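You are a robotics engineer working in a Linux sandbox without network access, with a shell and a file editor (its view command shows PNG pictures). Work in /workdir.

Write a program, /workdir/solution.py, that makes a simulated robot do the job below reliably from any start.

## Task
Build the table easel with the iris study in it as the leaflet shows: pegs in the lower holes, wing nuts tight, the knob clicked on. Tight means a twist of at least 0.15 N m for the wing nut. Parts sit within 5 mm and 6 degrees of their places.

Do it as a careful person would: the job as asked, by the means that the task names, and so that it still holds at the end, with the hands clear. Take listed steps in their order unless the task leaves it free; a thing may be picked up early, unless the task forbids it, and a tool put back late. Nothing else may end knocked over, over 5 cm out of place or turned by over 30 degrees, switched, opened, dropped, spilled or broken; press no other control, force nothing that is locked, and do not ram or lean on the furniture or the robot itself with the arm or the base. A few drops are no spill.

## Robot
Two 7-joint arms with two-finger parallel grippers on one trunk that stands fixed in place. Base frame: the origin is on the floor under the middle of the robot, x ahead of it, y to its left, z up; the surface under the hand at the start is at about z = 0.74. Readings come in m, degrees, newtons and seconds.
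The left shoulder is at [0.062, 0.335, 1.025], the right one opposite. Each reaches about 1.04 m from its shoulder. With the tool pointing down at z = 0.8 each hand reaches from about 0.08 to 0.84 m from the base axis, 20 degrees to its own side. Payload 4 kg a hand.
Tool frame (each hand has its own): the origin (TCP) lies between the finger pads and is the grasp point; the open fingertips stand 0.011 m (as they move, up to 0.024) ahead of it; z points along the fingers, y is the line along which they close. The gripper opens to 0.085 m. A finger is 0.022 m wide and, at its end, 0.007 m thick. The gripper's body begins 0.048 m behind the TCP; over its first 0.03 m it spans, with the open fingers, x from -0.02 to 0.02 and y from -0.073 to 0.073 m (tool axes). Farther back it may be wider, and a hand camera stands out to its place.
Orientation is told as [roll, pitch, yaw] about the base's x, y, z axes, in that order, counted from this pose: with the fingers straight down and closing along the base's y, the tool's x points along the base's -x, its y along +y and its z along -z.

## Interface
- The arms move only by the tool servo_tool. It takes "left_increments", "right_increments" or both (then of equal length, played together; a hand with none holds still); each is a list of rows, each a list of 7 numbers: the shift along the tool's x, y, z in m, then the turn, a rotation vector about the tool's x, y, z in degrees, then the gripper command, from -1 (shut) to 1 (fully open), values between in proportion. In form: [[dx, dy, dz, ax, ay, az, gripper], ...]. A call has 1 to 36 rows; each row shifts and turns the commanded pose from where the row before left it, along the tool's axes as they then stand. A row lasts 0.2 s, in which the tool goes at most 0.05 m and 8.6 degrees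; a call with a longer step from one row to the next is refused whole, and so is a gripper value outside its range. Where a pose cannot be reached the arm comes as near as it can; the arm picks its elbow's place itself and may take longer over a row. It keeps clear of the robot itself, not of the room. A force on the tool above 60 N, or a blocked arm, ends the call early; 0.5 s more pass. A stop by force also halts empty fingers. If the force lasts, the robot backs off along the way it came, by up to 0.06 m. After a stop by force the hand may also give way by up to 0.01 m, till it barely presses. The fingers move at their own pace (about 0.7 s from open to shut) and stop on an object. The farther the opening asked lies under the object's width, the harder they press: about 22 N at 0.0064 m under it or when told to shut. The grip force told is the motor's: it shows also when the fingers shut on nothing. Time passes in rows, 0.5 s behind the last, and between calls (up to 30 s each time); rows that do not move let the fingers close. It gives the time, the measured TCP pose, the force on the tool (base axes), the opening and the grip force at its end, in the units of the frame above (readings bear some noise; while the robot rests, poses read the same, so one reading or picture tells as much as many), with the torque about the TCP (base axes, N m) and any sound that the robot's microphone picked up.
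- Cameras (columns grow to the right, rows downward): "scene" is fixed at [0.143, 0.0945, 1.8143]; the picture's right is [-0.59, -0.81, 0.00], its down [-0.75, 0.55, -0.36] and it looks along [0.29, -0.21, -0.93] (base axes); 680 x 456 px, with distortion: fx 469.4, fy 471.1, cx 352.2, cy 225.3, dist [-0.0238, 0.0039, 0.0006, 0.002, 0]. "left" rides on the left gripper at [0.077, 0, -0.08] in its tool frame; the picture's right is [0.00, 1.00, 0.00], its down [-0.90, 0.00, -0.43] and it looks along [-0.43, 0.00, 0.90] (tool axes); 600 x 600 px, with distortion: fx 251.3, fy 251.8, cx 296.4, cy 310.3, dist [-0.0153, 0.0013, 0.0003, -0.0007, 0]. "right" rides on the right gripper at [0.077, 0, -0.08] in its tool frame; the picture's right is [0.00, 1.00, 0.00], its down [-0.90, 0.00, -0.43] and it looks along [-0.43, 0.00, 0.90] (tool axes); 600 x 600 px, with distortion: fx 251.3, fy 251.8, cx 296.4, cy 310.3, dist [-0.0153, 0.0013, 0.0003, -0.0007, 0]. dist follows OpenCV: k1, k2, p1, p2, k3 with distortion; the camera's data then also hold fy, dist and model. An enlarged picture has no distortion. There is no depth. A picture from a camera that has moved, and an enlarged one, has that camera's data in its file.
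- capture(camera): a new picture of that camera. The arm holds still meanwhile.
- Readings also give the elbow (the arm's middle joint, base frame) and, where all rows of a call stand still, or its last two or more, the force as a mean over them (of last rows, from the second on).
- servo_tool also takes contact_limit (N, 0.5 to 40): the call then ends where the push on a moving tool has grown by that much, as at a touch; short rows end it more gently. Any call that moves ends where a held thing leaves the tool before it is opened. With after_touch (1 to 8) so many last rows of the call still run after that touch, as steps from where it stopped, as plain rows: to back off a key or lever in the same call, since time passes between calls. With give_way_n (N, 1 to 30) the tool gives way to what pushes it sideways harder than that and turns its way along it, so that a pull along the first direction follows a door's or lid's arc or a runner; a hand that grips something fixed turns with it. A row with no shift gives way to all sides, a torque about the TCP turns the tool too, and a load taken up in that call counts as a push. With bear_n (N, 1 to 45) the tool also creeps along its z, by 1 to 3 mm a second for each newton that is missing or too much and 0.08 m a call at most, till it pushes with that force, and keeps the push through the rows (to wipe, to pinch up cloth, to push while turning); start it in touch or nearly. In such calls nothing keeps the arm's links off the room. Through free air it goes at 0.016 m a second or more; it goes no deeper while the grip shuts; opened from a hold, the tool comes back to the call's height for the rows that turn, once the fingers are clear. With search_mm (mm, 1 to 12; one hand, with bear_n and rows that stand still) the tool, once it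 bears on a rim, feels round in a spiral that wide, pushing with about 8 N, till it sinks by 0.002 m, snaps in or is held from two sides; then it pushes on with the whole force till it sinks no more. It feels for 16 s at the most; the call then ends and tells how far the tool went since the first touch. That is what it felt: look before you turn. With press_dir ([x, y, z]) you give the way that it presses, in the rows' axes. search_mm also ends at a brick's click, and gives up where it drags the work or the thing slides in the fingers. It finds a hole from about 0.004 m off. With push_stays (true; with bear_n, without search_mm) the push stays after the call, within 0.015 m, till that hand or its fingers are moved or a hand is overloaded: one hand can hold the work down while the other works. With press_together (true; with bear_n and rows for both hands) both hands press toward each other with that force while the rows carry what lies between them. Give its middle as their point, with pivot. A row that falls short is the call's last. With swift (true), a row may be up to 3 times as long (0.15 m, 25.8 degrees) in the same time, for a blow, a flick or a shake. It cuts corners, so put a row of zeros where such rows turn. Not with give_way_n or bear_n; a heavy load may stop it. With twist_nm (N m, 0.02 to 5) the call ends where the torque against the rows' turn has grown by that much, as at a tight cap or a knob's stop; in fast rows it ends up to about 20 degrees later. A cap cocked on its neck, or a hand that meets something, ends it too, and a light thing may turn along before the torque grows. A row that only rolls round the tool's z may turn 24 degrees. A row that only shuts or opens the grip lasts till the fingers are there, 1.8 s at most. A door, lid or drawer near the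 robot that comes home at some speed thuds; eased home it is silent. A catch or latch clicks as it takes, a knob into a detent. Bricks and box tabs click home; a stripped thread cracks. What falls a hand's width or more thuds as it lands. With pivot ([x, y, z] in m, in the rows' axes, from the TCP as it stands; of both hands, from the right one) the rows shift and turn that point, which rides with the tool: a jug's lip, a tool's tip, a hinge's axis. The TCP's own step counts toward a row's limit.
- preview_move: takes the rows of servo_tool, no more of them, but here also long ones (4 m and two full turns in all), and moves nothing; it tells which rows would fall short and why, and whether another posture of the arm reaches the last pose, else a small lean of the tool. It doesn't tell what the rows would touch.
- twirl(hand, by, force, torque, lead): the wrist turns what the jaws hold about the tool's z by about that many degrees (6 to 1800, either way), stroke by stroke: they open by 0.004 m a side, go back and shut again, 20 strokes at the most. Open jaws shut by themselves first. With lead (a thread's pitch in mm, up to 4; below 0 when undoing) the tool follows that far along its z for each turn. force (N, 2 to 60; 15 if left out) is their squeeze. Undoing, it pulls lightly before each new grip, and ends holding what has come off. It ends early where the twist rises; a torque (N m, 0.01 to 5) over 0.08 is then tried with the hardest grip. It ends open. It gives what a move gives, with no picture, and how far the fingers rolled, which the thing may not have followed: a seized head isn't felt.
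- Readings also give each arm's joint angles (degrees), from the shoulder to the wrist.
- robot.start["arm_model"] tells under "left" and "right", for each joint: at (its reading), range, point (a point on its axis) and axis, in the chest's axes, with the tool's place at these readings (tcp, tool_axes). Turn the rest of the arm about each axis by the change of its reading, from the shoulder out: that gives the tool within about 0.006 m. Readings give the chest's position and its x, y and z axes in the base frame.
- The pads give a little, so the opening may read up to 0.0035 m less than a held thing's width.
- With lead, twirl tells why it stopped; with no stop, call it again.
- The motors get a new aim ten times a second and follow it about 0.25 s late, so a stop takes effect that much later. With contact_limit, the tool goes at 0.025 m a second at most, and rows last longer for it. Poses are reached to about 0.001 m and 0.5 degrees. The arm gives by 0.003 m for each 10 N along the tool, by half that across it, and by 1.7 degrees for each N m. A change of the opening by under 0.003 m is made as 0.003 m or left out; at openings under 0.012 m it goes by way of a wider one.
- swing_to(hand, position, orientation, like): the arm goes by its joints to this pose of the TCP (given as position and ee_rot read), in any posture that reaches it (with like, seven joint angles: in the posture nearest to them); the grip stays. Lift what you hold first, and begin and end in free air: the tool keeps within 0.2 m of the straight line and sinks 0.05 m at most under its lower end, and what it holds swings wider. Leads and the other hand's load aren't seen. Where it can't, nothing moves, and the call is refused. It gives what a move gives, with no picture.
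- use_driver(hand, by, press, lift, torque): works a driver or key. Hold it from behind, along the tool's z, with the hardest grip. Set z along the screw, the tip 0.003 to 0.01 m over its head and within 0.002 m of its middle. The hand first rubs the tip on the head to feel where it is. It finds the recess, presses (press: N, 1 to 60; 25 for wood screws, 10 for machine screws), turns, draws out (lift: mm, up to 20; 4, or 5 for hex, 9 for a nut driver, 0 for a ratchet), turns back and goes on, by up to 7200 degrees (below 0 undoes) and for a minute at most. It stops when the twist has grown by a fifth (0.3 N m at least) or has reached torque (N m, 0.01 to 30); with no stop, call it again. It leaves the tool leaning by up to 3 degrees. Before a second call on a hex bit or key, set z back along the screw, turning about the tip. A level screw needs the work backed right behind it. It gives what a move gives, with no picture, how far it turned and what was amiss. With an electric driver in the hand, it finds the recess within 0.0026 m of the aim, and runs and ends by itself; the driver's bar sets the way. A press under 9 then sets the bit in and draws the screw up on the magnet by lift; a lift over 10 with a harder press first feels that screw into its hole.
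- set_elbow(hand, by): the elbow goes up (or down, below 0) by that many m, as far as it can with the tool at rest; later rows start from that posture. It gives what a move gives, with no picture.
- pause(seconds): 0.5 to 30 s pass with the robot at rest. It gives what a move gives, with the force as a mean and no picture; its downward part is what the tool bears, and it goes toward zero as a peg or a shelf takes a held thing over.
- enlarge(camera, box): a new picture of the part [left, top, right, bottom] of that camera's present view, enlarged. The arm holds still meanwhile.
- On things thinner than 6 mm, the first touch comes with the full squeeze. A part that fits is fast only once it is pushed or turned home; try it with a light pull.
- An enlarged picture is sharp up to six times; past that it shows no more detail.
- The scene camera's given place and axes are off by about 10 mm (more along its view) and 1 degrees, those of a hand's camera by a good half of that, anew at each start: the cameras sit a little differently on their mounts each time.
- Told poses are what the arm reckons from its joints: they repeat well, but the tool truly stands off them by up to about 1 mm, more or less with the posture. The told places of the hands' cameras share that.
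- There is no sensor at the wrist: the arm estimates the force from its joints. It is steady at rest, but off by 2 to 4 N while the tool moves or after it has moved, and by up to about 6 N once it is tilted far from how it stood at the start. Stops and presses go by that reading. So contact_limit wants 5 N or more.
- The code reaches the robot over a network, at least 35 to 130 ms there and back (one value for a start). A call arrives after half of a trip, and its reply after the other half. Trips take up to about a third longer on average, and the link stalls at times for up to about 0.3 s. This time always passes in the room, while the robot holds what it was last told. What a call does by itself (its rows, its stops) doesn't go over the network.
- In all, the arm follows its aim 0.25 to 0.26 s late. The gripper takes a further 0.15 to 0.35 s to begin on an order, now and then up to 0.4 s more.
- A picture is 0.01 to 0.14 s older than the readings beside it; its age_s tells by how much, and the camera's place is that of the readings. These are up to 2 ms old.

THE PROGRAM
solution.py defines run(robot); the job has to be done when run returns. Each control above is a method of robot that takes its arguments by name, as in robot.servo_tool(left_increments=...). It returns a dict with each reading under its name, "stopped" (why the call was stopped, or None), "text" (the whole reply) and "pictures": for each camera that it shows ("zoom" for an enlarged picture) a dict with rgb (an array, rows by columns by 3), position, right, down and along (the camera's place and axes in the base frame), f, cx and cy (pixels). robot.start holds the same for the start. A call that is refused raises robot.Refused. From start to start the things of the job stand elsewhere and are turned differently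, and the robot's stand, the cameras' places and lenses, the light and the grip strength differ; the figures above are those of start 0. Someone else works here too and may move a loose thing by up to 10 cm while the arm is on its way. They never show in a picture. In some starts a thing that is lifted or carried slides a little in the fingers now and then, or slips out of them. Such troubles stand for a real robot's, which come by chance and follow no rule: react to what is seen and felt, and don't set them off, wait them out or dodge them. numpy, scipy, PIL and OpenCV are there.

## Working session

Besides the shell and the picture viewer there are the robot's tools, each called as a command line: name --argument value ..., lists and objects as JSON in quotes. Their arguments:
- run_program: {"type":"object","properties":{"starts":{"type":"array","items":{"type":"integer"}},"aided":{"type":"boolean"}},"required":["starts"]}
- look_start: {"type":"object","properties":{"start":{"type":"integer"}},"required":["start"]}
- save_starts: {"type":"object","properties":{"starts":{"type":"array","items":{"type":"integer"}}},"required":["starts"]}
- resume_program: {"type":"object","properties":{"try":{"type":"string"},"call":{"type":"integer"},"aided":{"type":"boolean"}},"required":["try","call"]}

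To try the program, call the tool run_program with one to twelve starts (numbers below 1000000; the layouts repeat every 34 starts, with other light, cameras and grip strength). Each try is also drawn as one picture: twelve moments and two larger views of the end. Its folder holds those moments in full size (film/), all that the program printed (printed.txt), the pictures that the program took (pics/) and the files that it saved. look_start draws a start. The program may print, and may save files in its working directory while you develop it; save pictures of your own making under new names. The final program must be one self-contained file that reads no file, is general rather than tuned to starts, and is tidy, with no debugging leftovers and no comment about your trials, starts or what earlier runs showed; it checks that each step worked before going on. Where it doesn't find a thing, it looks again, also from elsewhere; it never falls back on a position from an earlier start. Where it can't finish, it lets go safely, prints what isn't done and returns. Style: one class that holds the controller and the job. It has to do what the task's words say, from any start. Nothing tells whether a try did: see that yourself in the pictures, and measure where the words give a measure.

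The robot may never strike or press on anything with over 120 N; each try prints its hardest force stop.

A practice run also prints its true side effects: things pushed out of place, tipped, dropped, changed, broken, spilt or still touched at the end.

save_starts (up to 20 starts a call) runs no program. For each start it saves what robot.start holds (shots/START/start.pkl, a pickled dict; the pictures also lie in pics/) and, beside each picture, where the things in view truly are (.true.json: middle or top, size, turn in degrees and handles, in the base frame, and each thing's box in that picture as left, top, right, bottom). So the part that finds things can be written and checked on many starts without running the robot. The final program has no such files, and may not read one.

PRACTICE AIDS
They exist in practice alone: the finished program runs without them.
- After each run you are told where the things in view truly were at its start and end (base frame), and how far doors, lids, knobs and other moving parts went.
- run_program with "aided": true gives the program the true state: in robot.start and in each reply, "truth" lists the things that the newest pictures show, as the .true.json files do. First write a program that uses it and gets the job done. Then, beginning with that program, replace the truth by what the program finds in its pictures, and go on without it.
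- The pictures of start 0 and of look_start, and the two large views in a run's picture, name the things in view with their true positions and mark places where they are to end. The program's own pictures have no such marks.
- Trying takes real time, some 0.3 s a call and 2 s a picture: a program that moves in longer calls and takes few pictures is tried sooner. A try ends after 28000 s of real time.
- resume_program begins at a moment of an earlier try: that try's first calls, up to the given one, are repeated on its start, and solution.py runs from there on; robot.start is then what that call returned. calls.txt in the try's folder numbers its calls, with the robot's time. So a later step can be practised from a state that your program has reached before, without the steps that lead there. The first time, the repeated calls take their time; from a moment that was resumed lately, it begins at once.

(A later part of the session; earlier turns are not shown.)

```bash
cd /workdir; cat src/s_handle.py | sed -n 1,420p
```

```text
    # ------------------------------------------------------------ taking parts and laying them down

    def pick(self, move):
        """Takes a part from the table and lifts it."""
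        hand, part, opening = move.hand, move.part, min(move.width + FINGER_ROOM, WIDE_OPEN)
        self.park(self.other(hand))
        hand.opening = min(hand.opening, opening)
        planned = part.pose @ move.tool
        self.travel(hand, moved(planned, LIFT * UP), move.pick)
        if not self.look_over(hand, part):
            raise Trouble(f'the {part.name} lies otherwise than it seemed')
        self.glance()
        part.shunned.append((hand, move.tool))
        tool = part.pose @ move.tool
        way = [moved(tool, height * UP) for height in (0.05, 0.03, 0.015, 0.0)]
        gap = clearance(placed(hand_boxes(move.width, FINGER_ROOM), way), self.obstacles(part)).min()
        if gap < -0.0007 or track(hand.arm, self.joints(hand), way) is None:
            raise Trouble(f'the {part.name} has to be taken in another way')
        hand.opening, hand.escape = opening, [way[1], hand.aim]
        self.run_through(hand, [hand.aim, *straight(hand.aim, way[0], 0.02), *straight(way[0], way[1], 0.007)])
        graze = GRAZE * (part.name == 'nut' and move.width > 0.02)
        if self.push(hand, moved(tool, -graze * UP)) > 0.003 + graze:
            raise Trouble(f'the fingers met something on their way to the {part.name}')
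        if not self.grip(move, Record(pose=part.pose, grasp=move.tool, joints=move.pick)):
            self.lose(part)
            raise Trouble(f'the {part.name} did not come between the fingers')
        self.run_through(hand, [moved(hand.aim, height * UP) for height in (0.004, 0.01, 0.025, 0.045, LIFT)])
        hand.escape = []

    def grip(self, move, origin):
        """Shuts the fingers on a part, which may be laid back at its origin; tells whether it has come between them."""
        hand, opening = move.hand, move.hand.opening
        self.set_jaws(hand, 0.0)
        if not -0.0035 < self.reading(hand, 'opening') - move.width < 0.002:
            self.set_jaws(hand, opening)
            return False
        slip = inverse(self.tool(hand)) @ move.part.pose @ move.tool
        hand.hold = nudge((slip[0, 3], 0, slip[2, 3], 0, rotation_vector(slip[:3, :3])[1], 0)) @ inverse(move.tool)
        hand.load, hand.width, hand.origin = move.part, move.width, origin
        return True

    def hand_over(self, move):
        """Lets one hand pick a part up and hold it out, and the other take it."""
        giver, hand, part = move.giving.hand, move.hand, move.part
        self.pick(move.giving)
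        self.travel(giver, move.giving.goal @ move.giving.tool, move.giving.place)
        if not self.check_hold(giver):
            raise Trouble(f'the {part.name} sits askew in the fingers')
        self.set_jaws(hand, move.width + 2 * FINGER_ROOM)
        self.travel(hand, part.pose @ move.tool @ shift(0, 0, -LIFT), move.pick)
        view = self.picture(hand, apply(part.pose, corners(part.sort.form.bounds)), 20)
        self.refit([view], [part], shift(*self.centre(part)), (1.5, 1.5, 1.5, 0.7, 0.7, 0.7), [], 0.004)
        tool, hand.escape = part.pose @ move.tool, [hand.aim]
        gap = clearance(placed(hand_boxes(hand.opening), tool), placed(hand_boxes(giver.width), giver.aim)[0])[0]
        if (gap < 0.002 or self.push(hand, tool) > 0.003
                or not self.grip(move, Record(pose=move.goal, grasp=move.tool, joints=move.place))):
            raise Trouble(f'the {part.name} cannot be handed over')
        hand.escape = []
        self.let_go(giver, -LIFT * giver.aim[:3, 2])

    def fit_hold(self, hand, views):
        """Finds how a part sits in the fingers, where it may have slid or tipped; the first view is that hand's own."""
        part, view = hand.load, views[0]
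        part.pose = held = view.tool @ hand.hold
        pace = min(np.ptp(part.sort.form.bounds, axis=1).max() / 8, 0.008)
        tip = 13 if part.name == 'nut' else 7 if part.sort.small else 4
        starts = [shift(*way * pace) for way in np.array([(1, 0, 0), (-1, 0, 0), (0, 0, 1), (0, 0, -1)])]
        starts += [turn('y', side * tip * times) for times in (1, 2, 0.25, 0.5)[:2 * len(views)] for side in (-1, 1)]
        pads = view.tool @ shift(0, 0, fingertip(hand.width) - 0.008)
        roll = 8 if part.name == 'nut' and hand.width > 0.02 else 0.4
        for _ in range(3):
            pivot = frame(pads[:3, :3], self.centre(part)) if part.sort.small else pads
            result = self.refit(views, [part], pivot, (3, 0.4, 3, roll, 4, roll), starts, 0.6 * pace)
            if result.count <= 8 or result.share > (0.55 if part.sort.small else 0.72):
                break
            starts = [shift(x * pace, 0, z * pace) @ turn('y', angle * 2 * tip) for x, z, angle in self.random.normal(size=(20, 3))]
        if result.count > 8 and result.share < 0.45:
            part.pose = held
            return False
        part.pose = unrolled(part.pose, held) if part.name == 'nut' else part.pose
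        hand.hold = inverse(view.tool) @ part.pose
        return True

    def check_hold(self, hand, around=np.zeros((0, 3))):
        """Measures anew how a part sits in the fingers; returns the view if it can be made out."""
        points = apply(self.tool(hand) @ hand.hold, corners(hand.load.sort.form.bounds))
        view = self.picture(hand, np.vstack([points, around]), 20)
        return view if self.fit_hold(hand, [view]) else None

    def let_go(self, hand, way_out):
        part, hand.load = hand.load, None
        part.pose, hand.escape = self.tool(hand) @ hand.hold, [moved(hand.aim, way_out)]
        self.set_jaws(hand, hand.width + FINGER_ROOM)
        self.run_through(hand, [moved(hand.aim, way_out * share) for share in (0.06, 0.15, 0.3, 0.5, 0.75, 1)])
        hand.escape = []

    def lay(self, hand, goal, grasp, joints, lean=np.eye(4)):
        """Sets the held part down on the table, where it rights itself from its lean."""
        part = hand.load
        self.bring(hand, moved(goal @ grasp, LIFT * UP), joints)
        tool = goal @ inverse(hand.hold) if self.check_hold(hand) else goal @ grasp
        if apart(tool, goal @ grasp)[1] > 15 or track(hand.arm, self.joints(hand), straight(hand.aim, tool)) is None:
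            tool = goal @ grasp
        spare = min(lowest(placed(hand_boxes(hand.width), tool))[0] - FLOOR_ROOM,
                    lowest(placed(part.sort.form.hull, tool @ hand.hold))[0] + 0.001) - self.height
        tool, hand.escape = moved(tool, -min(spare, 0.001) * UP), [hand.aim]
        above = moved(tool, 0.05 * UP)
        self.run_through(hand, straight(hand.aim, above) + straight(above, moved(tool, 0.02 * UP), 0.015))
        self.push(hand, tool)
        self.let_go(hand, LIFT * UP)
        drift = self.centre(part) - apply(goal, part.sort.form.middle)
        part.pose, part.layings = moved(goal @ inverse(lean), drift * (1, 1, 0)), part.layings + 1
        self.look_over(hand, part)

    def shove(self, move):
        """Pushes a part along the table; afterwards it has to be found anew."""
        hand, part, (above, start, end) = move.hand, move.part, move.way
        self.bring(hand, above, move.pick)
        planned = self.centre(part)
        self.look_over(hand, part)
        self.set_jaws(hand, 0.0)
        start, hand.escape = moved(start, self.centre(part) - planned), [above]
        part.shoves += 1
        if self.push(hand, start) > 0.003:
            raise Trouble(f'the fingers met something on their way to the {part.name}')
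        hand.escape = [start, above]
        self.push(hand, end)
        self.run_through(hand, straight(hand.aim, start, 0.02) + straight(start, above, 0.02))
        part.pose, hand.escape = move.goal, []
        self.set_jaws(hand, WIDE_OPEN)
        self.lose(part)

    # ------------------------------------------------------------ seating a part

    def level(self):
        """Draws the measured easel toward its true form, standing flat on the table."""
        flat = shift(*self.site[:2, 3], self.height) @ turn('z', heading(self.site[:3, 0]))
        for part, step in zip(self.built(), LEAFLET):
            local = inverse(self.site) @ part.pose
            part.pose = flat @ (local if part.name == 'nut' else between(step.seat, local, 0.5))
        self.site, self.cover = flat, None

    def target(self, step):
        """The easel's frame as the parts that take a step's part tell it."""
        frames = [self.parts[number].pose @ inverse(LEAFLET[number].seat) for number, _ in step.mates]
        if len(frames) == 1:
            return frames[0]
        points = [apply(each, point) for each, (_, point) in zip(frames, step.mates)]
        middle = np.mean([point for _, point in step.mates], 0)
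        return shift(*np.mean(points, 0)) @ turn('z', heading(points[1] - points[0])) @ shift(*-middle)

    def before_seat(self, move, offset):
        """The tool's pose with the held part at an offset from its seat."""
        return self.target(move.step) @ shift(*offset) @ move.step.seat @ move.turn @ inverse(move.hand.hold)

    def entries(self, step):
        """Points round the places where a step's part enters the easel."""
        return np.concatenate([apply(self.site, point + corners(block(60, 60, 60))) for _, point in step.mates])

    def easel_groups(self):
        return [(self.built(), self.site, PLAY['sole'])] + [
            ([part], part.pose @ shift(0, 0, 0.02 * (part.name in ('upright', 'mast'))), PLAY[part.name])
            for part in self.built()[1:]]

    def side_views(self, move):
        """A view of a part's way into its seat from the other hand, if that keeps watch."""
        points = apply(self.site, move.step.mates[0][1] + corners(block(170, 60, 260)))
        return [self.picture(move.watch, points, 0)] if move.watch else []

    def measure(self, move, unrest=0.15, shove=0.0):
        """Measures the held part and the easel together, adding to what the last pictures told.

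        Meanwhile the parts may have used that share of their play, and the easel may have been shoved so far.
        """
        hand, part = move.hand, move.part
        points = apply(self.tool(hand) @ hand.hold, corners(part.sort.form.bounds))
        tall = np.ptp(points[:, 2]) > 0.1
        view = self.picture(hand, np.vstack([self.entries(move.step), points[:0] if tall else points]))
        part.pose, views = view.tool @ hand.hold, [view, *self.side_views(move)]
        if shove:
            lever = np.sign(move.step.seat[0, 3]) * 0.185
            starts = [turn('z', np.degrees(way / lever)) for way in np.linspace(shove, 0, 3, endpoint=False)]
            self.refit([view], self.built(), self.site @ shift(-0.62 * lever), (1, 1, 0, 0, 0, 0.4), starts, 0.002)
        if move.watch:
            for each, eye in self.adjust(views, self.easel_groups(), 0.005).eyes:
                each.pose = eye
            self.fit_hold(hand, views)
        groups = [([part], view.tool, (1.5, 0.4, 1.5, 0.4, 2, 0.4))] + self.easel_groups()
        if self.cover is not None:
            groups = [(members, pivot, np.multiply(spread, unrest if k else 0.4))
                      for k, (members, pivot, spread) in enumerate(groups)]
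        result = self.adjust(views, groups, 0.003, self.cover)
        count, share = result.seen[id(part)]
        if count > (60 if tall else 25) and share < (0.45 if part.sort.small else 0.68) and not move.watch:
            if not self.fit_hold(hand, views):
                raise Trouble(f'the {part.name} sits askew in the fingers')
            result = self.adjust(views, groups, 0.003, self.cover)
        self.accept(result)
        self.cover, hand.hold = result.cover, inverse(view.tool) @ part.pose
        return result

    def post_watch(self, move):
        """Brings the other hand to where its camera shows how the held part leans in the fingers; None if it can't."""
        hand, watch, point = move.hand, self.other(move.hand), apply(self.site, move.step.mates[0][1])
        seated = self.before_seat(move, (0, 0, 0))
        path = track(hand.arm, self.joints(hand), straight(hand.aim, seated) + straight(seated, moved(seated, move.exit)))
        if path is None:
            return None
        swept = np.concatenate([self.arm_boxes(hand, joints) for joints in path])
        fixed = np.concatenate([self.obstacles(), swept])

        def drawback(tools):
            eyes = (tools @ watch.camera)[:, :3, 3]
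            facing = np.abs(unit(eyes - point) @ hand.aim[:3, 1])
            lines = np.array([[shift(*dot) for dot in np.linspace(point, eye, 8)] for eye in eyes])
            dots = placed(np.zeros((1, 3, 2)), lines).reshape(len(eyes), -1, 5, 3)
            seen = clearance(dots, self.arm_boxes(hand)) > 0.015
            return np.where(seen & (facing > 0.45), 8 * (1 - facing), np.inf)

        spots = [self.viewpoint([watch], point, far, (40, 55, 70, 85), fixed, drawback) for far in (0.22, 0.29, 0.37)]
        for spot in sorted(filter(None, spots), key=lambda spot: spot.cost):
            try:
                self.travel(watch, spot.pose, spot.joints)
            except Trouble as trouble:
                print(f'A look is left out: {trouble}.')
                continue
            self.set_jaws(watch, WIDE_OPEN)
            if clearance(self.arm_boxes(watch)[None], swept)[0] > 0.01:
                return watch
        self.park(watch)
        return None

    def across(self, step):
        """The two directions across a part's way into its seat, and the direction out of it."""
        out = self.site[:3, :3] @ unit(step.leads[0])
        return np.array([self.site[:3, 0], np.cross(out, self.site[:3, 0])]), out

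    def insight(self, move, tool):
        """For each part that takes the held one, how much a picture from this pose would tell of its place."""
        hand, step = move.hand, move.step
        view = Record(**{**vars(hand.lens), 'pose': tool @ hand.camera @ hand.mount,
                         'blockers': [(hand_boxes(hand.width)[:9], tool, 0.0),
                                      (move.part.sort.form.solids, tool @ hand.hold, -0.001)]})
        tables = []
        for number, point in step.mates:
            mate = self.parts[number]
            others = [(part.sort.form.solids, part.pose, -0.0004) for part in self.built() if part is not mate]
            samples = edge_samples(view, mate.sort.form, mate.pose, others, 3)
            points = apply(mate.pose, samples.points)
            near = np.linalg.norm(points - apply(self.site, point), axis=1) < 0.045
            rows = np.array([((project(view, points + MM * side) - samples.uv) * samples.normal).sum(1)[near]
                             for side in self.across(step)[0]])
            tables.append(rows @ rows.T)
        return np.array(tables)

    def peek(self, move):
        """Where the held part hides the places it has to enter, looks at them from beside."""
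        hand, step = move.hand, move.step
        known = self.insight(move, hand.aim)

        def doubt(tables):
            return (1 / (1 + np.linalg.eigvalsh(tables))).sum()

        if np.linalg.eigvalsh(known).min() > 6:
            return
        outer = self.before_seat(move, step.leads[-1])
        self.run_through(hand, straight(hand.aim, outer, 0.015))
        fixed = np.concatenate([self.obstacles(move.part), self.arm_boxes(self.other(hand))])
        choices = []
        for x, y in itertools.product((-0.14, -0.07, 0, 0.07, 0.14), (-0.06, 0, 0.06)):
            pose = moved(outer, self.site[:3, :3] @ (x, y, 0))
            way = straight(outer, pose, 0.01)
            path = track(hand.arm, self.joints(hand), way[3::4] + way[-1:])
            boxes = np.concatenate([placed(hand_boxes(hand.width), way), placed(move.part.sort.form.hull, way @ hand.hold)], 1)
            if path is not None and path[:, 3].min() > 15 and clearance(boxes, fixed).min() > 0.01:
                choices.append((pose, self.insight(move, pose)))
        for _ in range(2):
            pose, tables = min(choices, key=lambda choice: doubt(known + choice[1]), default=(outer, 0))
            if np.linalg.eigvalsh(known).min() > 6 or doubt(known + tables) > 0.7 * doubt(known):
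                break
            self.run_through(hand, straight(hand.aim, outer, 0.03) + straight(outer, pose, 0.03))
            hand.escape, known = [outer], known + tables
            self.measure(move)
        self.run_through(hand, straight(hand.aim, self.before_seat(move, step.leads[-1]), 0.03))

    def approach(self, move):
        """Brings the held part before its seat, and measures both."""
        hand, step = move.hand, move.step
        lead = self.site[:3, :3] @ step.leads[-1]
        self.travel(hand, moved(move.goal @ move.tool, lead), move.place)
        self.level()
        view = self.check_hold(hand, self.entries(step))
        if view is None:
            raise Trouble(f'the {move.part.name} sits askew in the fingers')
        self.find_easel(view, self.site[:3, 3])
        self.level()
        way = [self.before_seat(move, offset) for offset in (*step.leads[::-1], (0, 0, 0))]
        if (clearance(placed(hand_boxes(hand.width), way), self.obstacles(move.part)).min() < -0.002
                or track(hand.arm, self.joints(hand), straight(hand.aim, way[1]) + straight(*way[1:])) is None):
            raise Trouble(f'the {move.part.name} cannot be seated as it sits in the fingers')
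        hand.escape = [way[0]]
        self.run_through(hand, straight(hand.aim, way[0], 0.01))
        move.watch = self.post_watch(move) if step.name == 'mast' else None
        if not move.watch:
            self.run_through(hand, straight(way[0], way[1], 0.01))
        self.measure(move)
        if not move.watch:
            self.peek(move)
        self.run_through(hand, straight(hand.aim, self.before_seat(move, step.leads[0]), 0.01))

    def off_entries(self, move):
        """How far the held part is from its seat, at each of the places where it enters."""
        entries = apply(self.target(move.step), [point for _, point in move.step.mates])
        return entries - apply(self.before_seat(move, (0, 0, 0)) @ inverse(self.tool(move.hand)), entries)

    def off_seat(self, move):
        """How far the held part is from its seat, where it has the longest way to go."""
        return max(self.off_entries(move), key=self.across(move.step)[1].dot)

    def drive(self, move, offset):
        """Pushes the held part gently along its way, so far off its middle; returns where it caught, if it did.

        A peg that catches shoves the light easel along unfelt. So it goes in by stages, with a look after each.
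        """
        hand, peg, out = move.hand, move.step.name == 'peg', self.across(move.step)[1]
        for stage in (0.012, 0.006, -0.0005) if peg else (-0.002,):
            self.push(hand, moved(self.before_seat(move, (0, 0, 0)), offset + stage * out))
            off = self.off_seat(move)
            if off @ out < max(stage, 0) + move.step.slack:
                self.measure(move, 0.7, 0.006 * peg)
                if self.off_seat(move) @ out < max(stage, 0) + move.step.slack + 0.001 * (not peg):
                    continue
                off += out * ((self.off_seat(move) - off) @ out)
            back = np.linalg.norm(move.step.leads[0]) - self.off_seat(move) @ out if peg else 0.005
            self.run_through(hand, straight(hand.aim, moved(hand.aim, back * out), 0.005))
            self.measure(move, 0.7, -0.006 * peg)
            return off
        return None

    def first_belief(self, move):
        """For each of the OFFSETS, how likely it is that the seat lies so far off where it was measured."""
        eye = (move.hand.aim @ move.hand.camera)[:3, 3]
        sight = self.across(move.step)[0] @ unit(apply(self.site, move.step.mates[0][1]) - eye)
        doubt = 0.00087 ** 2 * (np.eye(2) + 2 * np.outer(sight, sight))
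        return (1 + (OFFSETS @ np.linalg.inv(doubt) * OFFSETS).sum(2)) ** -2.5

    @staticmethod
    def best_offset(belief):
        chance = ndimage.gaussian_filter(ndimage.uniform_filter(belief, 11), 2.5)
        return OFFSETS.reshape(-1, 2)[chance.argmax()]

    @staticmethod
    def would_fit(place):
        """For each of the OFFSETS of the seat and both directions, whether a part at this place would fit in."""
        return 1 / (1 + np.exp((np.abs(OFFSETS - place) - 0.0005) / 0.0001))

    def slanted(self, move, end, offset, heights):
        """The tool's pose with the ledge's two holes so high over the uprights' tops, and that of one end at an offset."""
        step = move.step
        holes = [apply(self.parts[number].pose @ inverse(LEAFLET[number].seat), point) + height * MM * UP
                 for (number, point), height in zip(step.mates, heights)]
        holes[end] += offset
        along = unit(holes[1] - holes[0])
        side = unit(np.cross(UP, along))
        ledge = frame(np.column_stack([along, side, np.cross(along, side)]), holes[end] - along * step.mates[end][1][0])
        return ledge @ inverse(move.hand.hold)

    def thread(self, move):
        """Brings the ledge over the uprights one end after the other, for they may stand too far apart or too close."""
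        hand, step, sides = move.hand, move.step, self.across(move.step)[0]
        beliefs, end = [self.first_belief(move) for _ in step.mates], 0
        hand.escape = [self.before_seat(move, lead) for lead in step.leads]
        for _ in range(16):
            offset = self.best_offset(beliefs[end])
            ready, goal = (self.slanted(move, end, offset @ sides, heights) for heights in LEDGE_SLANTS[end:end + 2])
            stirs = (0, 1, 0, 1, 0) if end else (5, 2, -1, 5, 2, -1, 3)
            self.run_through(hand, [moved(ready, more * MM * UP) for more in stirs])
            self.push(hand, goal)
            place = offset + sides @ (self.tool(hand) - goal)[:3, 3]
            self.measure(move, 0.7)
            over = self.off_entries(move)[:, 2] > step.mates[0][1][2] - step.seat[2, 3] - 0.002
            if not over.any():
                self.push(hand, self.slanted(move, 0, np.zeros(3), (-18, -18)))
                return
            if over.argmax() == end:
                beliefs[end] *= (1 - 0.8 * self.would_fit(place).prod(2)) * (1 - 0.35 * self.would_fit(offset).prod(2))
                self.run_through(hand, [self.slanted(move, end, offset @ sides, LEDGE_SLANTS[end])] * 2)
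            end = over.argmax()
        raise Trouble('the ledge does not go over the uprights')

    def lined_up(self, move, mouth, height):
        """The tool's pose with the mast's end so high over a slot's mouth, and the mast in line with the rail's slot."""
        rail = self.parts[RAIL].pose
        up = unit(rail[:3, 3] - mouth) if mouth[2] < rail[2, 3] else UP
        side = unit(np.cross(up, rail[:3, 0]))
        mast = frame(np.column_stack([np.cross(side, up), side, up]), mouth + height * up)
        return mast @ move.turn @ inverse(move.hand.hold)

    def sink(self, move):
        """Lowers the mast through the slots of the rail, the ledge and the sole, one after the other."""
        hand, sides = move.hand, self.across(move.step)[0]
        hand.escape = [self.before_seat(move, lead) for lead in move.step.leads]
        for number, depth in ((RAIL, 0.008), (LEDGE, 0.008), (0, 0.021)):
            part, belief = self.parts[number], self.first_belief(move)

            def mouth(offset=(0, 0)):
                return apply(part.pose, (0, 0, part.sort.form.bounds[2, 1])) + offset @ sides

            if number != RAIL:
                self.push(hand, self.lined_up(move, mouth(), 0.008))
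            self.measure(move, 0.7)
            for _ in range(10):
                offset = self.best_offset(belief)
                self.run_through(hand, [self.lined_up(move, mouth(offset), height * MM) for height in (8, 8, 5, 3)])
                self.push(hand, self.lined_up(move, mouth(offset), -depth))
                place = move.part.pose[:3, 3] - mouth()
                self.measure(move, 0.7)
                if move.part.pose[2, 3] < mouth()[2] - depth + 0.004:
                    break
```

```bash
cd /workdir; cat src/s_handle.py | sed -n 420,660p
```

```text
                    break
                belief *= (1 - 0.8 * self.would_fit(sides @ place).prod(2)) * (1 - 0.35 * self.would_fit(offset).prod(2))
                self.run_through(hand, [moved(hand.aim, 0.005 * UP)])
                self.measure(move, 0.7)
            else:
                raise Trouble(f'the mast does not go through the {part.name}')

    def insert(self, move):
        """Brings the held part into its seat; where it catches, tries the likeliest place beside."""
        hand, step = move.hand, move.step
        sides, out = self.across(step)
        belief = self.first_belief(move)
        self.measure(move)
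        if step.name == 'ledge':
            self.thread(move)
        for attempt in range(5 if step.name == 'peg' else 9):
            offset = self.best_offset(belief)
            aim = moved(self.before_seat(move, (0, 0, 0)), offset @ sides + out * (self.off_seat(move) @ out))
            hand.escape = [self.before_seat(move, lead) for lead in step.leads]
            for stirs in [(5, 5, 2, -1), (5, 5, 2, -1), (3, 3)][bool(attempt):] if step.name != 'ledge' else ():
                self.run_through(hand, [moved(aim, out * more * MM) for more in stirs])
            caught = self.drive(move, offset @ sides)
            if caught is None:
                return
            for fits, weight in ((self.would_fit(sides @ caught), 0.8), (self.would_fit(offset), 0.35)):
                if step.name != 'foot':
                    belief *= 1 - weight * fits.prod(2)
                elif caught @ out > NOTCH_CATCH:
                    belief *= 1 - weight * fits[..., 0]
                else:
                    belief *= 1 - weight * (1 - fits[..., 0] * (1 - fits[..., 1]))
        raise Trouble(f'the {move.part.name} does not go into its seat')

    def enter(self, part):
        """Counts a part as built in."""
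        number = self.number(part)
        self.parts[number], self.parts[self.done] = self.parts[self.done], part
        seat = self.site @ LEAFLET[self.done].seat
        if part.name != 'nut':
            part.pose = min(part.pose @ part.sort.alike, key=lambda pose: apart(pose, seat)[1])
        if part.name not in ('nut', 'peg'):
            part.pose = moved(part.pose, (seat[2, 3] - part.pose[2, 3]) * UP)
        self.done += 1
        if self.done in PEG_CHECKS:
            for peg in self.parts[PEGS]:
                peg.fast = False

    def strike_off(self, part):
        """Takes the part that was last built in for lost."""
        self.lose(part)
        self.done -= 1

    def seat(self, move):
        hand, part = move.hand, move.part
        self.approach(move)
        (self.sink if part.name == 'mast' else self.insert)(move)
        self.let_go(hand, move.exit)
        self.enter(part)
        view = self.picture(hand, apply(part.pose, corners(part.sort.form.bounds + (-0.03, 0.03))))
        if not self.is_seated([view, *self.side_views(move)]):
            raise Trouble(f'the {part.name} is not seen in its seat')

    def is_seated(self, views):
        """Measures the easel in the views; tells whether nothing speaks against its last part being in its seat."""
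        part, step = self.built()[-1], LEAFLET[self.done - 1]
        for least in (0.4, 0.65):
            result = self.adjust(views, self.easel_groups(), 0.003)
            count, share = result.seen[id(part)]
            if share > least if count >= 12 else least < 0.5:
                self.accept(result)
                if np.linalg.norm((part.pose - self.site @ step.seat)[:2, 3]) < 0.005:
                    return True
            if part.name != 'nut':
                part.pose = self.site @ step.seat
        return False

    # ------------------------------------------------------------ making fast

    def see_from_above(self, hand, part):
        """Measures the easel and a part on its top; returns the part's height in the easel."""
        view = self.picture(hand, apply(part.pose, corners(block(70, 70, (-20, 30)))))
        self.find_easel(view, part.pose[:3, 3])
        for heights, angles in (((0,), (-30, -15, 15, 30)), ((-3, 0, 3), range(0, 180, 15))):
            starts = [shift(z=z * MM) @ turn('z', angle) for z in heights for angle in (angles if part.name == 'nut' else (0,))]
            share = self.refit([view], [part], part.pose, (0.7, 0.7, 1.5, 0, 0, 8), starts, 0.002).share
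            if share > 0.45:
                break
        if share < 0.33:
            self.strike_off(part)
            raise Trouble(f'the {part.name} is not seen in its seat')
        return (inverse(self.site) @ part.pose)[2, 3]

    def tighten(self, nut):
        """Turns a wing nut down with the pads as paddles, half a turn a stroke, till the twist is well over what is asked."""
        def spot():
            return np.array([*nut.pose[:2, 3], self.site[2, 3] + PADDLE_HEIGHT])

        def centred():
            """The pose straight over the nut, with the tool's heading as it is."""
            return shift(*spot()) @ turn('z', heading(-hand.aim[:3, 0])) @ frame(FINGERS_DOWN) @ shift(0, 0, -fingertip(0.01))

        wings = heading(nut.pose[:3, 0])
        stand = self.from_above(spot(), (wings, wings + 180), self.obstacles(nut), CLEAR_OF_WINGS, (-140, 45))
        if stand is None:
            raise Trouble('the nut is out of reach from above')
        hand = stand.hand
        self.bring(hand, moved(stand.pose, 0.025 * UP), stand.joints)
        self.set_jaws(hand, CLEAR_OF_WINGS)
        self.see_from_above(hand, nut)
        hand.escape = [hand.aim]
        self.run_through(hand, [moved(centred(), 0.018 * UP)])
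        if self.push(hand, centred()) > 0.003:
            raise Trouble('the fingers met something beside the nut')
        self.set_jaws(hand, PADDLE_OPENING)
        strokes, wary, squeeze, turned = 0, 0, 0.0, max(90 + self.joints(hand)[6] * hand.arm.signs[6], 0)
        for _ in range(120):
            if turned > (230 if wary else 170):
                strokes, turned = strokes + 1, turned - 180
                nut.pose = (shift(*nut.pose[:2, 3], max(nut.pose[2, 3] - 0.0005, self.site[2, 3] + TIGHT_HEIGHT))
                            @ turn('z', heading(hand.aim[:3, 0]) + 32))
                back = [(0, CLEAR_OF_WINGS)] + [(-22.5, CLEAR_OF_WINGS)] * 8
                if strokes % 4 == 1:
                    self.twist(hand, back)
                    self.see_from_above(hand, nut)
                    self.run_through(hand, [moved(centred(), 0.003 * UP), centred()])
                    back = []
                self.twist(hand, back + [(0, PADDLE_OPENING)])
            if self.reading(hand, 'opening') > 0.028:
                turned += self.twist(hand, [(0, CLEAR_OF_WINGS)] + [(23, CLEAR_OF_WINGS)] * 3 + [(0, PADDLE_OPENING)])[0]
                continue
            if wary:
                angle, stopped = self.twist(hand, [(5, PADDLE_OPENING), (0, PADDLE_OPENING)])
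            else:
                rows = int((180 - turned) / 20.5) + 1
                angle, stopped = self.twist(hand, [((180 - turned) / rows, PADDLE_OPENING)] * rows, twist_nm=0.25)
            squeeze, turned = self.reading(hand, 'gripper_force'), turned + angle
            if squeeze > TIGHT_SQUEEZE or strokes > 20:
                break
            if stopped:
                self.follow(hand, [centred()])
            wary = 4 if stopped or squeeze > 1.6 else max(wary - 1, 0)
        nut.pose = shift(*nut.pose[:2, 3], self.site[2, 3] + TIGHT_HEIGHT) @ turn('z', heading(hand.aim[:3, 0]) + 38)
        self.set_jaws(hand, CLEAR_OF_WINGS)
        self.run_through(hand, straight(hand.aim, moved(hand.aim, 0.03 * UP), 0.01))
        hand.escape = []
        if self.see_from_above(hand, nut) > TIGHT_HEIGHT + 0.002 or squeeze <= TIGHT_SQUEEZE:
            raise Trouble('the nut is not tight yet')
        nut.fast = True

    def peg_pusher(self, number, dip, around):
        """The best hand, opening, posture and way (in the easel's frame) for one fingertip to reach a peg's end."""
        end = apply(LEAFLET[number].seat, (0, -0.0035, 0.02))
        turns = np.array([turn('z', 90 + yaw) @ turn('y', 90 + pitch) @ turn('z', roll) for yaw, pitch, roll
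                          in itertools.product(range(-75, 76, 15), range(5, 46, 10), range(0, 360, 30))])
        near = np.concatenate([placed(KINDS[step.name].form.body, step.seat @ shift(z=-0.002 * (step.name == 'ledge')))[0]
                               for step in LEAFLET if step is not LEAFLET[number]])
        best = Record(cost=np.inf)
        for opening in (0.0, 0.036, 0.06, WIDE_OPEN):
            boxes, tools = hand_boxes(opening), turns.copy()
            pad = corners(boxes[0]) @ tools[:, :3, :3].swapaxes(1, 2)
            foremost = pad[..., 1:2] > pad[..., 1:2].max(1, keepdims=True) - 0.0005
            tools[:, :3, 3] = end - (pad * foremost).sum(1) / foremost.sum(1)
            ways = np.array([shift(*offset) @ tools for offset in np.array([(0, -55, 10), (0, -15, -dip), PEG_PAST]) * MM])
            gap = np.full(len(tools), 0.005)
            for k in (2, 1, 0):
                gap = np.min([gap, clearance(placed(boxes, ways[k]), near, 0.005), lowest(placed(boxes, ways[k])) - 0.005,
                              clearance(placed(boxes, self.site @ ways[k]), around) - 0.005], 0)
                ways, gap = ways[:, gap > 0.001], gap[gap > 0.001]
            for hand in self.hands if len(gap) else ():
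                first, last = (postures(hand.arm, self.site @ ways[k]) for k in (0, -1))
                cost = np.max([strain(hand.arm, q) + 99 * ~(np.abs(q - first).max(2) < 45) for q in (first, last)], 0)
                cost += np.abs(np.nan_to_num(first) - self.joints(hand)).max(2) / 200 + (0.006 / gap)[:, None]
                for i, k in zip(*np.unravel_index(np.argsort(cost, None)[:40], cost.shape)):
                    links = link_boxes(hand.arm, np.nan_to_num([first[i, k], last[i, k]]))[:, 1:]
                    if (cost[i, k] < min(best.cost, 50) and clearance(links, around).min() > 0.02
                            and lowest(links).min() > self.height + 0.02):
                        best = Record(cost=cost[i, k], hand=hand, opening=opening, way=ways[:, i], joints=first[i, k])
        return best if np.isfinite(best.cost) else None

    def push_home(self, peg):
        """Pushes a peg back that has crept out under the ledge; once it is home, the easel gives way."""
        others = np.concatenate([*self.fixtures.values()] + [hull_at(part.sort, part.pose) for part in self.loose()])
        stand = first_of(self.peg_pusher(self.number(peg), dip, others) for dip in PEG_DIPS)
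        if stand is None:
            print('A peg is out of reach under the ledge and is left as it was put in.')
            peg.fast = True
            return
        hand, seat = stand.hand, LEAFLET[self.number(peg)].seat
        hand.opening = stand.opening
        self.bring(hand, self.site @ stand.way[0], stand.joints)
        around = apply(self.site @ shift(*seat[:3, 3]), corners(block(120, 100, 120)))
        self.find_easel(self.picture(hand, around), self.site[:3, 3])
        way = self.site @ stand.way
        hand.escape = [way[1], way[0]]
        self.run_through(hand, straight(hand.aim, way[0], 0.01) + straight(way[0], way[1], 0.01))
        self.go(hand, way[2], 0.003, contact_limit=2 * TOUCH)
        pushed = self.tool(hand)
        self.run_through(hand, straight(hand.aim, way[1], 0.005) + straight(way[1], way[0], 0.02))
        hand.escape = []
        self.find_easel(self.picture(hand, around), apply(self.site, (-0.6 * seat[0, 3], 0, 0)))
        short = (stand.way[2] - inverse(self.site) @ pushed)[1, 3] - PEG_PAST[1] * MM
        if short > 0.002:
            for each in self.parts[PEGS]:
                each.fast = False
            raise Trouble('the peg is not home')
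        peg.fast = True

    def click_on(self, knob):
        """Presses the knob down with the shut fingertips till it clicks."""
        def spot():
            return apply(knob.pose, (0, 0, knob.sort.form.bounds[2, 1]))

        stand = self.from_above(spot(), range(0, 360, 15), self.obstacles(knob), 0.0)
        if stand is None:
            raise Trouble('the knob is out of reach from above')
        hand, planned = stand.hand, spot()
        self.bring(hand, moved(stand.pose, 0.025 * UP), stand.joints)
        self.see_from_above(hand, knob)
        self.set_jaws(hand, 0.0)
        pose, hand.escape = moved(stand.pose, spot() - planned), [hand.aim]
        self.run_through(hand, [moved(pose, height * UP) for height in (0.02, 0.012, 0.005)])
        self.push(hand, moved(pose, -0.002 * UP))
        for _ in range(14):
            if self.clicked or self.reading(hand, 'force')[2] > 32:
                break
            self.run_through(hand, [moved(hand.aim, -0.0015 * UP)] * 3)
        pressed = self.reading(hand, 'force')[2] > 32
        self.run_through(hand, straight(hand.aim, hand.escape[0], 0.01))
        hand.escape = []
        self.set_jaws(hand, CLEAR_OF_WINGS)
        self.see_from_above(hand, knob)
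        if not self.clicked and not pressed:
            raise Trouble('the knob has not clicked')
        knob.fast = True
```

```bash
cd /workdir; cat src/r_survey.py
```

```text
    # ------------------------------------------------------------ surveying the room

    def resting_place(self, hand):
        """A pose and posture beside the trunk in which the arm hides little of the table from the scene camera."""
        side, choices = np.sign(hand.arm.shoulder[1]), []
        watched = apply(inverse(self.scene.pose), plane_grid(self.middle, 0.45, 0.03))
        for angle in (15, 40, 65, 90):
            place = hand.arm.shoulder + apply(turn('z', side * angle), (0.33, 0, 0.09))
            poses = np.array([pose_from_reading(place, (0, 0, side * (angle + yaw))) for yaw in (-30, 10, 50, 90)])
            joints = postures(hand.arm, poses)
            cost = strain(hand.arm, joints) + np.abs(np.nan_to_num(joints) - self.joints(hand)).max(2) / 300
            for i, k in zip(*np.unravel_index(np.argsort(cost, None)[:4], cost.shape)):
                if np.isfinite(cost[i, k]):
                    mask = silhouette(self.scene, as_blockers(self.arm_boxes(hand, joints[i, k]), 0.0))
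                    hides = np.nanmean(look_up(self.scene, mask, watched))
                    choices.append(Record(pose=poses[i], joints=joints[i, k],
                                          cost=cost[i, k] + 12 * hides + abs(angle - 30) / 150))
        return min(choices, key=lambda choice: choice.cost)

    def park(self, hand):
        if apart(self.tool(hand), hand.rest.pose)[0] > 0.02:
            self.travel(hand, hand.rest.pose, hand.rest.joints)

    def bring(self, hand, pose, joints):
        """Takes a hand to a pose over the table, with the other one out of the way."""
        self.park(self.other(hand))
        self.travel(hand, pose, joints)

    def read_room(self, view):
        """Finds the table's edges and the leaflet in a view; tells whether they showed well."""
        corner, lengths = table_corner(view, self.middle, np.arange(-60, 91))
        spots = plane_grid(self.middle, 0.7, 0.01).reshape(-1, 3)
        local = apply(inverse(corner), spots)
        yaws = heading(corner[:3, 0]) - 90 + np.arange(-36, 37, 2.0)
        paper = tone_map(view, 'paper')
        board, score = best_places(view, (paper - np.nanpercentile(paper, 30)) / 0.25, board_outline(),
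                                   spots[(local[:, 0] > 0.25) & (local[:, 1] < -0.1)], yaws, 1)[0]
        depth = apply(inverse(corner), board[:3, 3])[0] + 0.19
        self.table = Record(pose=corner, depth=depth)
        self.fixtures['leaflet'] = np.concatenate([placed(block(440, (-8, 30), (-10, 310))[None], board @ BOARD_LEAN)[0],
                                                   placed(block(440, (60, 260), (0, 100))[None], board)[0]])
        self.fixtures['wall'] = placed(block((0, 500), 3000, (-700, 1500))[None], corner @ shift(depth))[0]
        return min(lengths[0] / 0.25, lengths[1] / 0.1, score / 0.5) > 0.88 ** (self.spent[0] - 1)

    def stuff(self, view, tone, without=None):
        """The map of a view that shows where there is such stuff, with the things that are known blanked out."""
        if tone not in view.maps:
            view.maps[tone] = foreground(view, tone, as_blockers(self.fixtures['leaflet'], -0.005), self.height)
        covered = silhouette(view, as_blockers(self.fixtures.get('rack', ()), -0.002))
        for part in self.parts:
            if part is not without and part.pose is not None:
                if view.maps.get(id(part), [None])[0] is not part.pose:
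                    view.maps[id(part)] = part.pose, silhouette(view, [(part.sort.form.solids, part.pose, -0.001)])
                covered |= view.maps[id(part)][1]
        return np.where(covered, np.nan, view.maps[tone])

    def cues(self, view, sort, pose, without=None):
        """What a part in this pose can be told by in a view: each is a map of the view and the probes to try on it."""
        cues = [(self.stuff(view, sort.tone, without), outline_of(sort, pose))]
        return cues + [(violet(view), blossom_outline(pose))] if sort is KINDS['study'] else cues

    def guesses(self, view, name, any_way):
        """Yields the poses in which the outline of a kind of part shows on the table in a view."""
        sort, points = KINDS[name], plane_grid(self.middle, 0.75, 0.003)
        for rest in sort.rests if any_way else sort.rests[:1]:
            rest = moved(rest, RACK_FLOOR * UP) if name == 'study' and rest[2, 2] > 0.9 else rest
            for pattern, (stuff, outline) in enumerate(self.cues(view, sort, rest)):
                tops = apply(inverse(view.pose), points + outline.points[:, :2, 2].max() * UP)
                spots = points[ndimage.binary_dilation(look_up(view, stuff, tops) > 0.4, iterations=4)]
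                spots = spots[self.within(spots) > 0]
                pace = np.clip(np.degrees(0.007 / np.ptp(outline.points[..., :2], axis=(0, 1)).max()), 2, 15)
                yaws = np.arange(0, 360 if sort.small or pattern else 180, pace)
                for place, score in best_places(view, stuff, outline, spots, yaws, 6) if len(spots) else ():
                    if score > 0.35:
                        yield place @ rest
                        yield flipped(sort, place @ rest)

    def rated(self, name, pose, views, sag=0.0, without=None):
        """A part fitted to the views from this pose on, with a mark up to 1 for how well it shows in the best two."""
        sort = KINDS[name]
        guess = Record(name=name, sort=sort, pose=pose)
        spread = (3, 3, sag, 0, 0, min(0.4 / np.ptp(sort.form.bounds, axis=1).max(), 12))
        rolls = bool(name == 'nut' and abs(pose[2, 2]) < 0.2)
        groups = [([guess], shift(*self.centre(guess)), spread)] + [([guess], pose, (0, 0, 0, 0, 0, 15))] * rolls
        result = self.adjust(views, groups, 0.005, without=without)
        guess.pose, marks = result.poses[id(guess)], []
        for view, (count, share) in zip(views, result.support):
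            cues = [stands_out(view, *cue) for cue in self.cues(view, sort, guess.pose, without)]
            contrast, sight = max(cues, key=np.prod)
            if count > 8 and sight > 0.45:
                marks.append(0.6 * share + 0.4 * contrast - 0.3 * max(0.8 - sight, 0))
        guess.mark, guess.sighted = float(np.mean(sorted(marks)[-2:] or [0])), bool(marks)
        guess.share, guess.score = result.share, result.score
        guess.pose = unrolled(guess.pose, pose) if rolls else guess.pose
        sight = self.centre(guess) - views[0].pose[:3, 3]
        guess.pose = moved(guess.pose, sight * (pose[2, 3] - guess.pose[2, 3]) / sight[2])
        return guess

    def likeliest(self, part, views, sag=0.0):
        """Of the ways in which a part may lie within its outline, the one that the views bear out best."""
        first = self.rated(part.name, part.pose, views, sag, part)
        for offset in np.array([(1, 0, 0), (0, 1, 0), (-1, 0, 0), (0, -1, 0)]) * 0.004 if first.share < 0.8 else ():
            other = self.rated(part.name, moved(part.pose, offset), views, sag, part)
            first = other if other.score > first.score + 2 + 0.1 * abs(first.score) else first
        guesses = [first] + [self.rated(part.name, pose, views, sag, part) for pose in lookalikes(part.sort, first.pose)[1:]]
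        for guess in guesses:
            if part.name == 'study':
                guess.score = 10 * sum(painted(view, guess.pose) for view in views)
            elif part.name == 'upright':
                guess.score += 20 * sum(bored(view, guess.pose) for view in views)
            elif guess.pose[2, :3] @ part.sort.rests[0][2, :3] < -0.9:
                guess.score -= 0.2 * abs(guess.score)
            guess.expected = guess is first
        return max(guesses, key=lambda guess: guess.score + guess.expected * (3 + 0.1 * abs(guess.score)))

    def detect(self, view, views, least, any_way=False, sag=0.0):
        """Looks in a view for the parts that are missing, the large ones first, and takes those that the views bear out."""
        for small in (False, True):
            names = {part.name for part in self.missing() if part.sort.small == small}
            found = [self.rated(name, pose, [view], sag) for name in sorted(names) for pose in self.guesses(view, name, any_way)]
            found = [self.rated(guess.name, guess.pose, views, sag) for guess in found if guess.mark > least - 0.12]
            for guess, (name, place) in itertools.product(found, self.mirages):
                guess.mark -= 0.1 * (guess.name == name and np.linalg.norm(self.centre(guess) - place) < 0.008)
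            for guess in sorted(found, key=lambda guess: -guess.mark):
                part = next((part for part in self.missing() if part.name == guess.name), None)
                hull = placed(guess.sort.form.hull, guess.pose)
                met = [each for each in self.parts
                       if each.pose is not None and clearance(hull, hull_at(each.sort, each.pose))[0] < -0.003]
                if (part and guess.mark > least and clearance(hull, self.fixtures['leaflet'])[0] > -0.003
                        and all(any_way and each.sort.small > small and self.number(each) >= self.done for each in met)):
                    for each in met:
                        self.lose(each)
                    part.pose, part.last = guess.pose, None
                    part.pose = self.likeliest(part, views, sag).pose
                    if part.name == 'study' and part.pose[2, 2] > 0.9:
                        self.fixtures['rack'] = placed(RACK[None], part.pose)[0]

    def find_room(self):
        """Looks till the table's edges and the leaflet show well, and returns the view that shows them."""
        for hand in (None, None, *self.hands):
            spot = hand and self.viewpoint([hand], self.middle, 0.5, (20, 40), self.obstacles(), slant_cost)
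            if spot:
                self.bring(hand, spot.pose, spot.joints)
            view = self.picture(hand)
            if self.read_room(view):
                return view
        raise Trouble('the table and the leaflet cannot be made out')

    def sight_in(self, overview, tiles, views):
        """Finds the parts and how the cameras sit on their mounts, each from the other, till the views agree."""
        for view in views:
            if sum(not part.sort.small for part in self.loose()) < 4:
                self.detect(view, [view], 0.7, sag=8)
        for _ in range(3):
            if sum(not part.sort.small for part in self.loose()) < 3:
                break
            self.calibrate(views + tiles, True)
            for part in self.loose():
                self.lose(part)
            self.fixtures.pop('rack', None)
            overview.pose = overview.told @ (overview.hand.mount if overview.hand else self.scene_mount)
            self.read_room(overview)
            for least, view in itertools.product((0.75, 0.65), tiles + views):
                self.detect(view, views + tiles, least)
            if self.calibrate(views + tiles, False) > 0.82 * 0.97 ** (self.spent[0] - 1):
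                return
        self.scene_mount = np.eye(4)
        for hand in self.hands:
            hand.mount = np.eye(4)
        for part in self.loose():
            self.lose(part)
        raise Trouble('the views of the parts do not agree')

    def survey(self):
        """Finds the table, the leaflet and the parts, and how the cameras sit on their mounts."""
        self.fixtures['unseen'] = placed(block((250, 1500), 3000, (0, 940))[None], np.eye(4))[0]
        for hand in self.hands:
            hand.rest = self.resting_place(hand)
        for hand in self.hands:
            self.park(hand)
        overview = self.find_room()
        self.fixtures['unseen'] = placed(block((250, 1500), 3000, (0, 880))[None], np.eye(4))[0]
        tiles = [self.picture(None, apply(self.table.pose @ shift(0.22, y), corners(block(480, 420, (0, 50)))))
                 for y in (-0.17, -0.42, -0.67)]
        views = []
        for hand in self.hands:
            out = (self.middle - hand.arm.shoulder) * (1, 1, 0)
            point = self.middle - unit(out) * max(np.linalg.norm(out) - 0.58, 0)
            views += self.look_around([hand], point, 0.33, ((0, 20), (0, 20), (40,)))
        self.sight_in(overview, tiles, views)
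        self.search()
        del self.fixtures['unseen']

    def outlooks(self, near):
        """Yields views from one place after another, first of the table round a point and then of all the rest."""
        for hand in self.hands:
            if apart(self.tool(hand), hand.rest.pose)[0] > 0.02:
                yield self.picture(hand)
        for hand in self.hands:
            self.park(hand)
        yield self.picture(None, near + corners(block(400, 400, (0, 50))))
        yield from self.look_around(self.hands, near, 0.3, ((0, 20), (20, 40)))
        points = apply(self.table.pose, [(x, y, 0) for x in (0.12, 0.36) for y in np.arange(-0.12, -1.0, -0.22)])
        points = sorted(points, key=lambda point: np.linalg.norm(point - near))
        for hand in self.hands:
            self.park(hand)
        for point in points:
            yield self.picture(None, point + corners(block(340, 340, (0, 50))))
        for point in points:
            yield from self.look_around(self.hands, point, 0.3)

    def search(self):
        """Looks for the missing parts, in whatever way they may lie."""
        near = next((part.last for part in self.missing() if part.last is not None), self.middle)
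        views = []
        for view in self.outlooks(np.array([*near[:2], self.height])) if self.missing() else ():
            views = [view, *views[:3]]
            self.detect(view, views, 0.72 if len(views) < 4 else 0.66, any_way=True)
            if not self.missing():
                break
        for part in self.missing():
            part.last, self.mirages = None, []
        self.ghosts = []

    def verify(self, view, parts, least):
        """Makes sure that a view shows the loose parts that it should, and measures those seen from close by."""
        for part in parts:
            guess = self.rated(part.name, part.pose, [view], without=part)
            if guess.sighted and guess.mark < least:
                self.lose(part)
            elif view.hand and (guess.mark > 0.65 or not guess.sighted and guess.share > 0.7):
                part.pose = guess.pose
        gone = next((part for part in parts if part.pose is None), None)
        if gone:
            raise Trouble(f'the {gone.name} is not where it was')

    def look_over(self, hand, part):
        """Measures a lying part and its neighbours from close by; tells whether it lies the way it was thought to."""
        view = self.picture(hand, apply(part.pose, corners(part.sort.form.bounds + (-0.025, 0.025))))
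        near = [each for each in self.loose() if each is not part and each.name != 'study'
                and clearance(hull_at(each.sort, each.pose)[None], hull_at(part.sort, part.pose))[0] < 0.04]
        guess = self.likeliest(part, [view])
        if (guess.mark if guess.sighted else guess.share) < 0.5:
            self.disbelieve(part)
            raise Trouble(f'the {part.name} is not where it was')
        part.pose = guess.pose
        self.verify(view, near, 0.35)
        return guess.expected

    def glance(self):
        """Makes sure with the scene camera that nobody has moved a loose part."""
        parts = self.loose()
        points = np.concatenate([apply(part.pose, corners(part.sort.form.bounds)) for part in parts])
        self.verify(self.picture(None, points), parts, 0.3)
```

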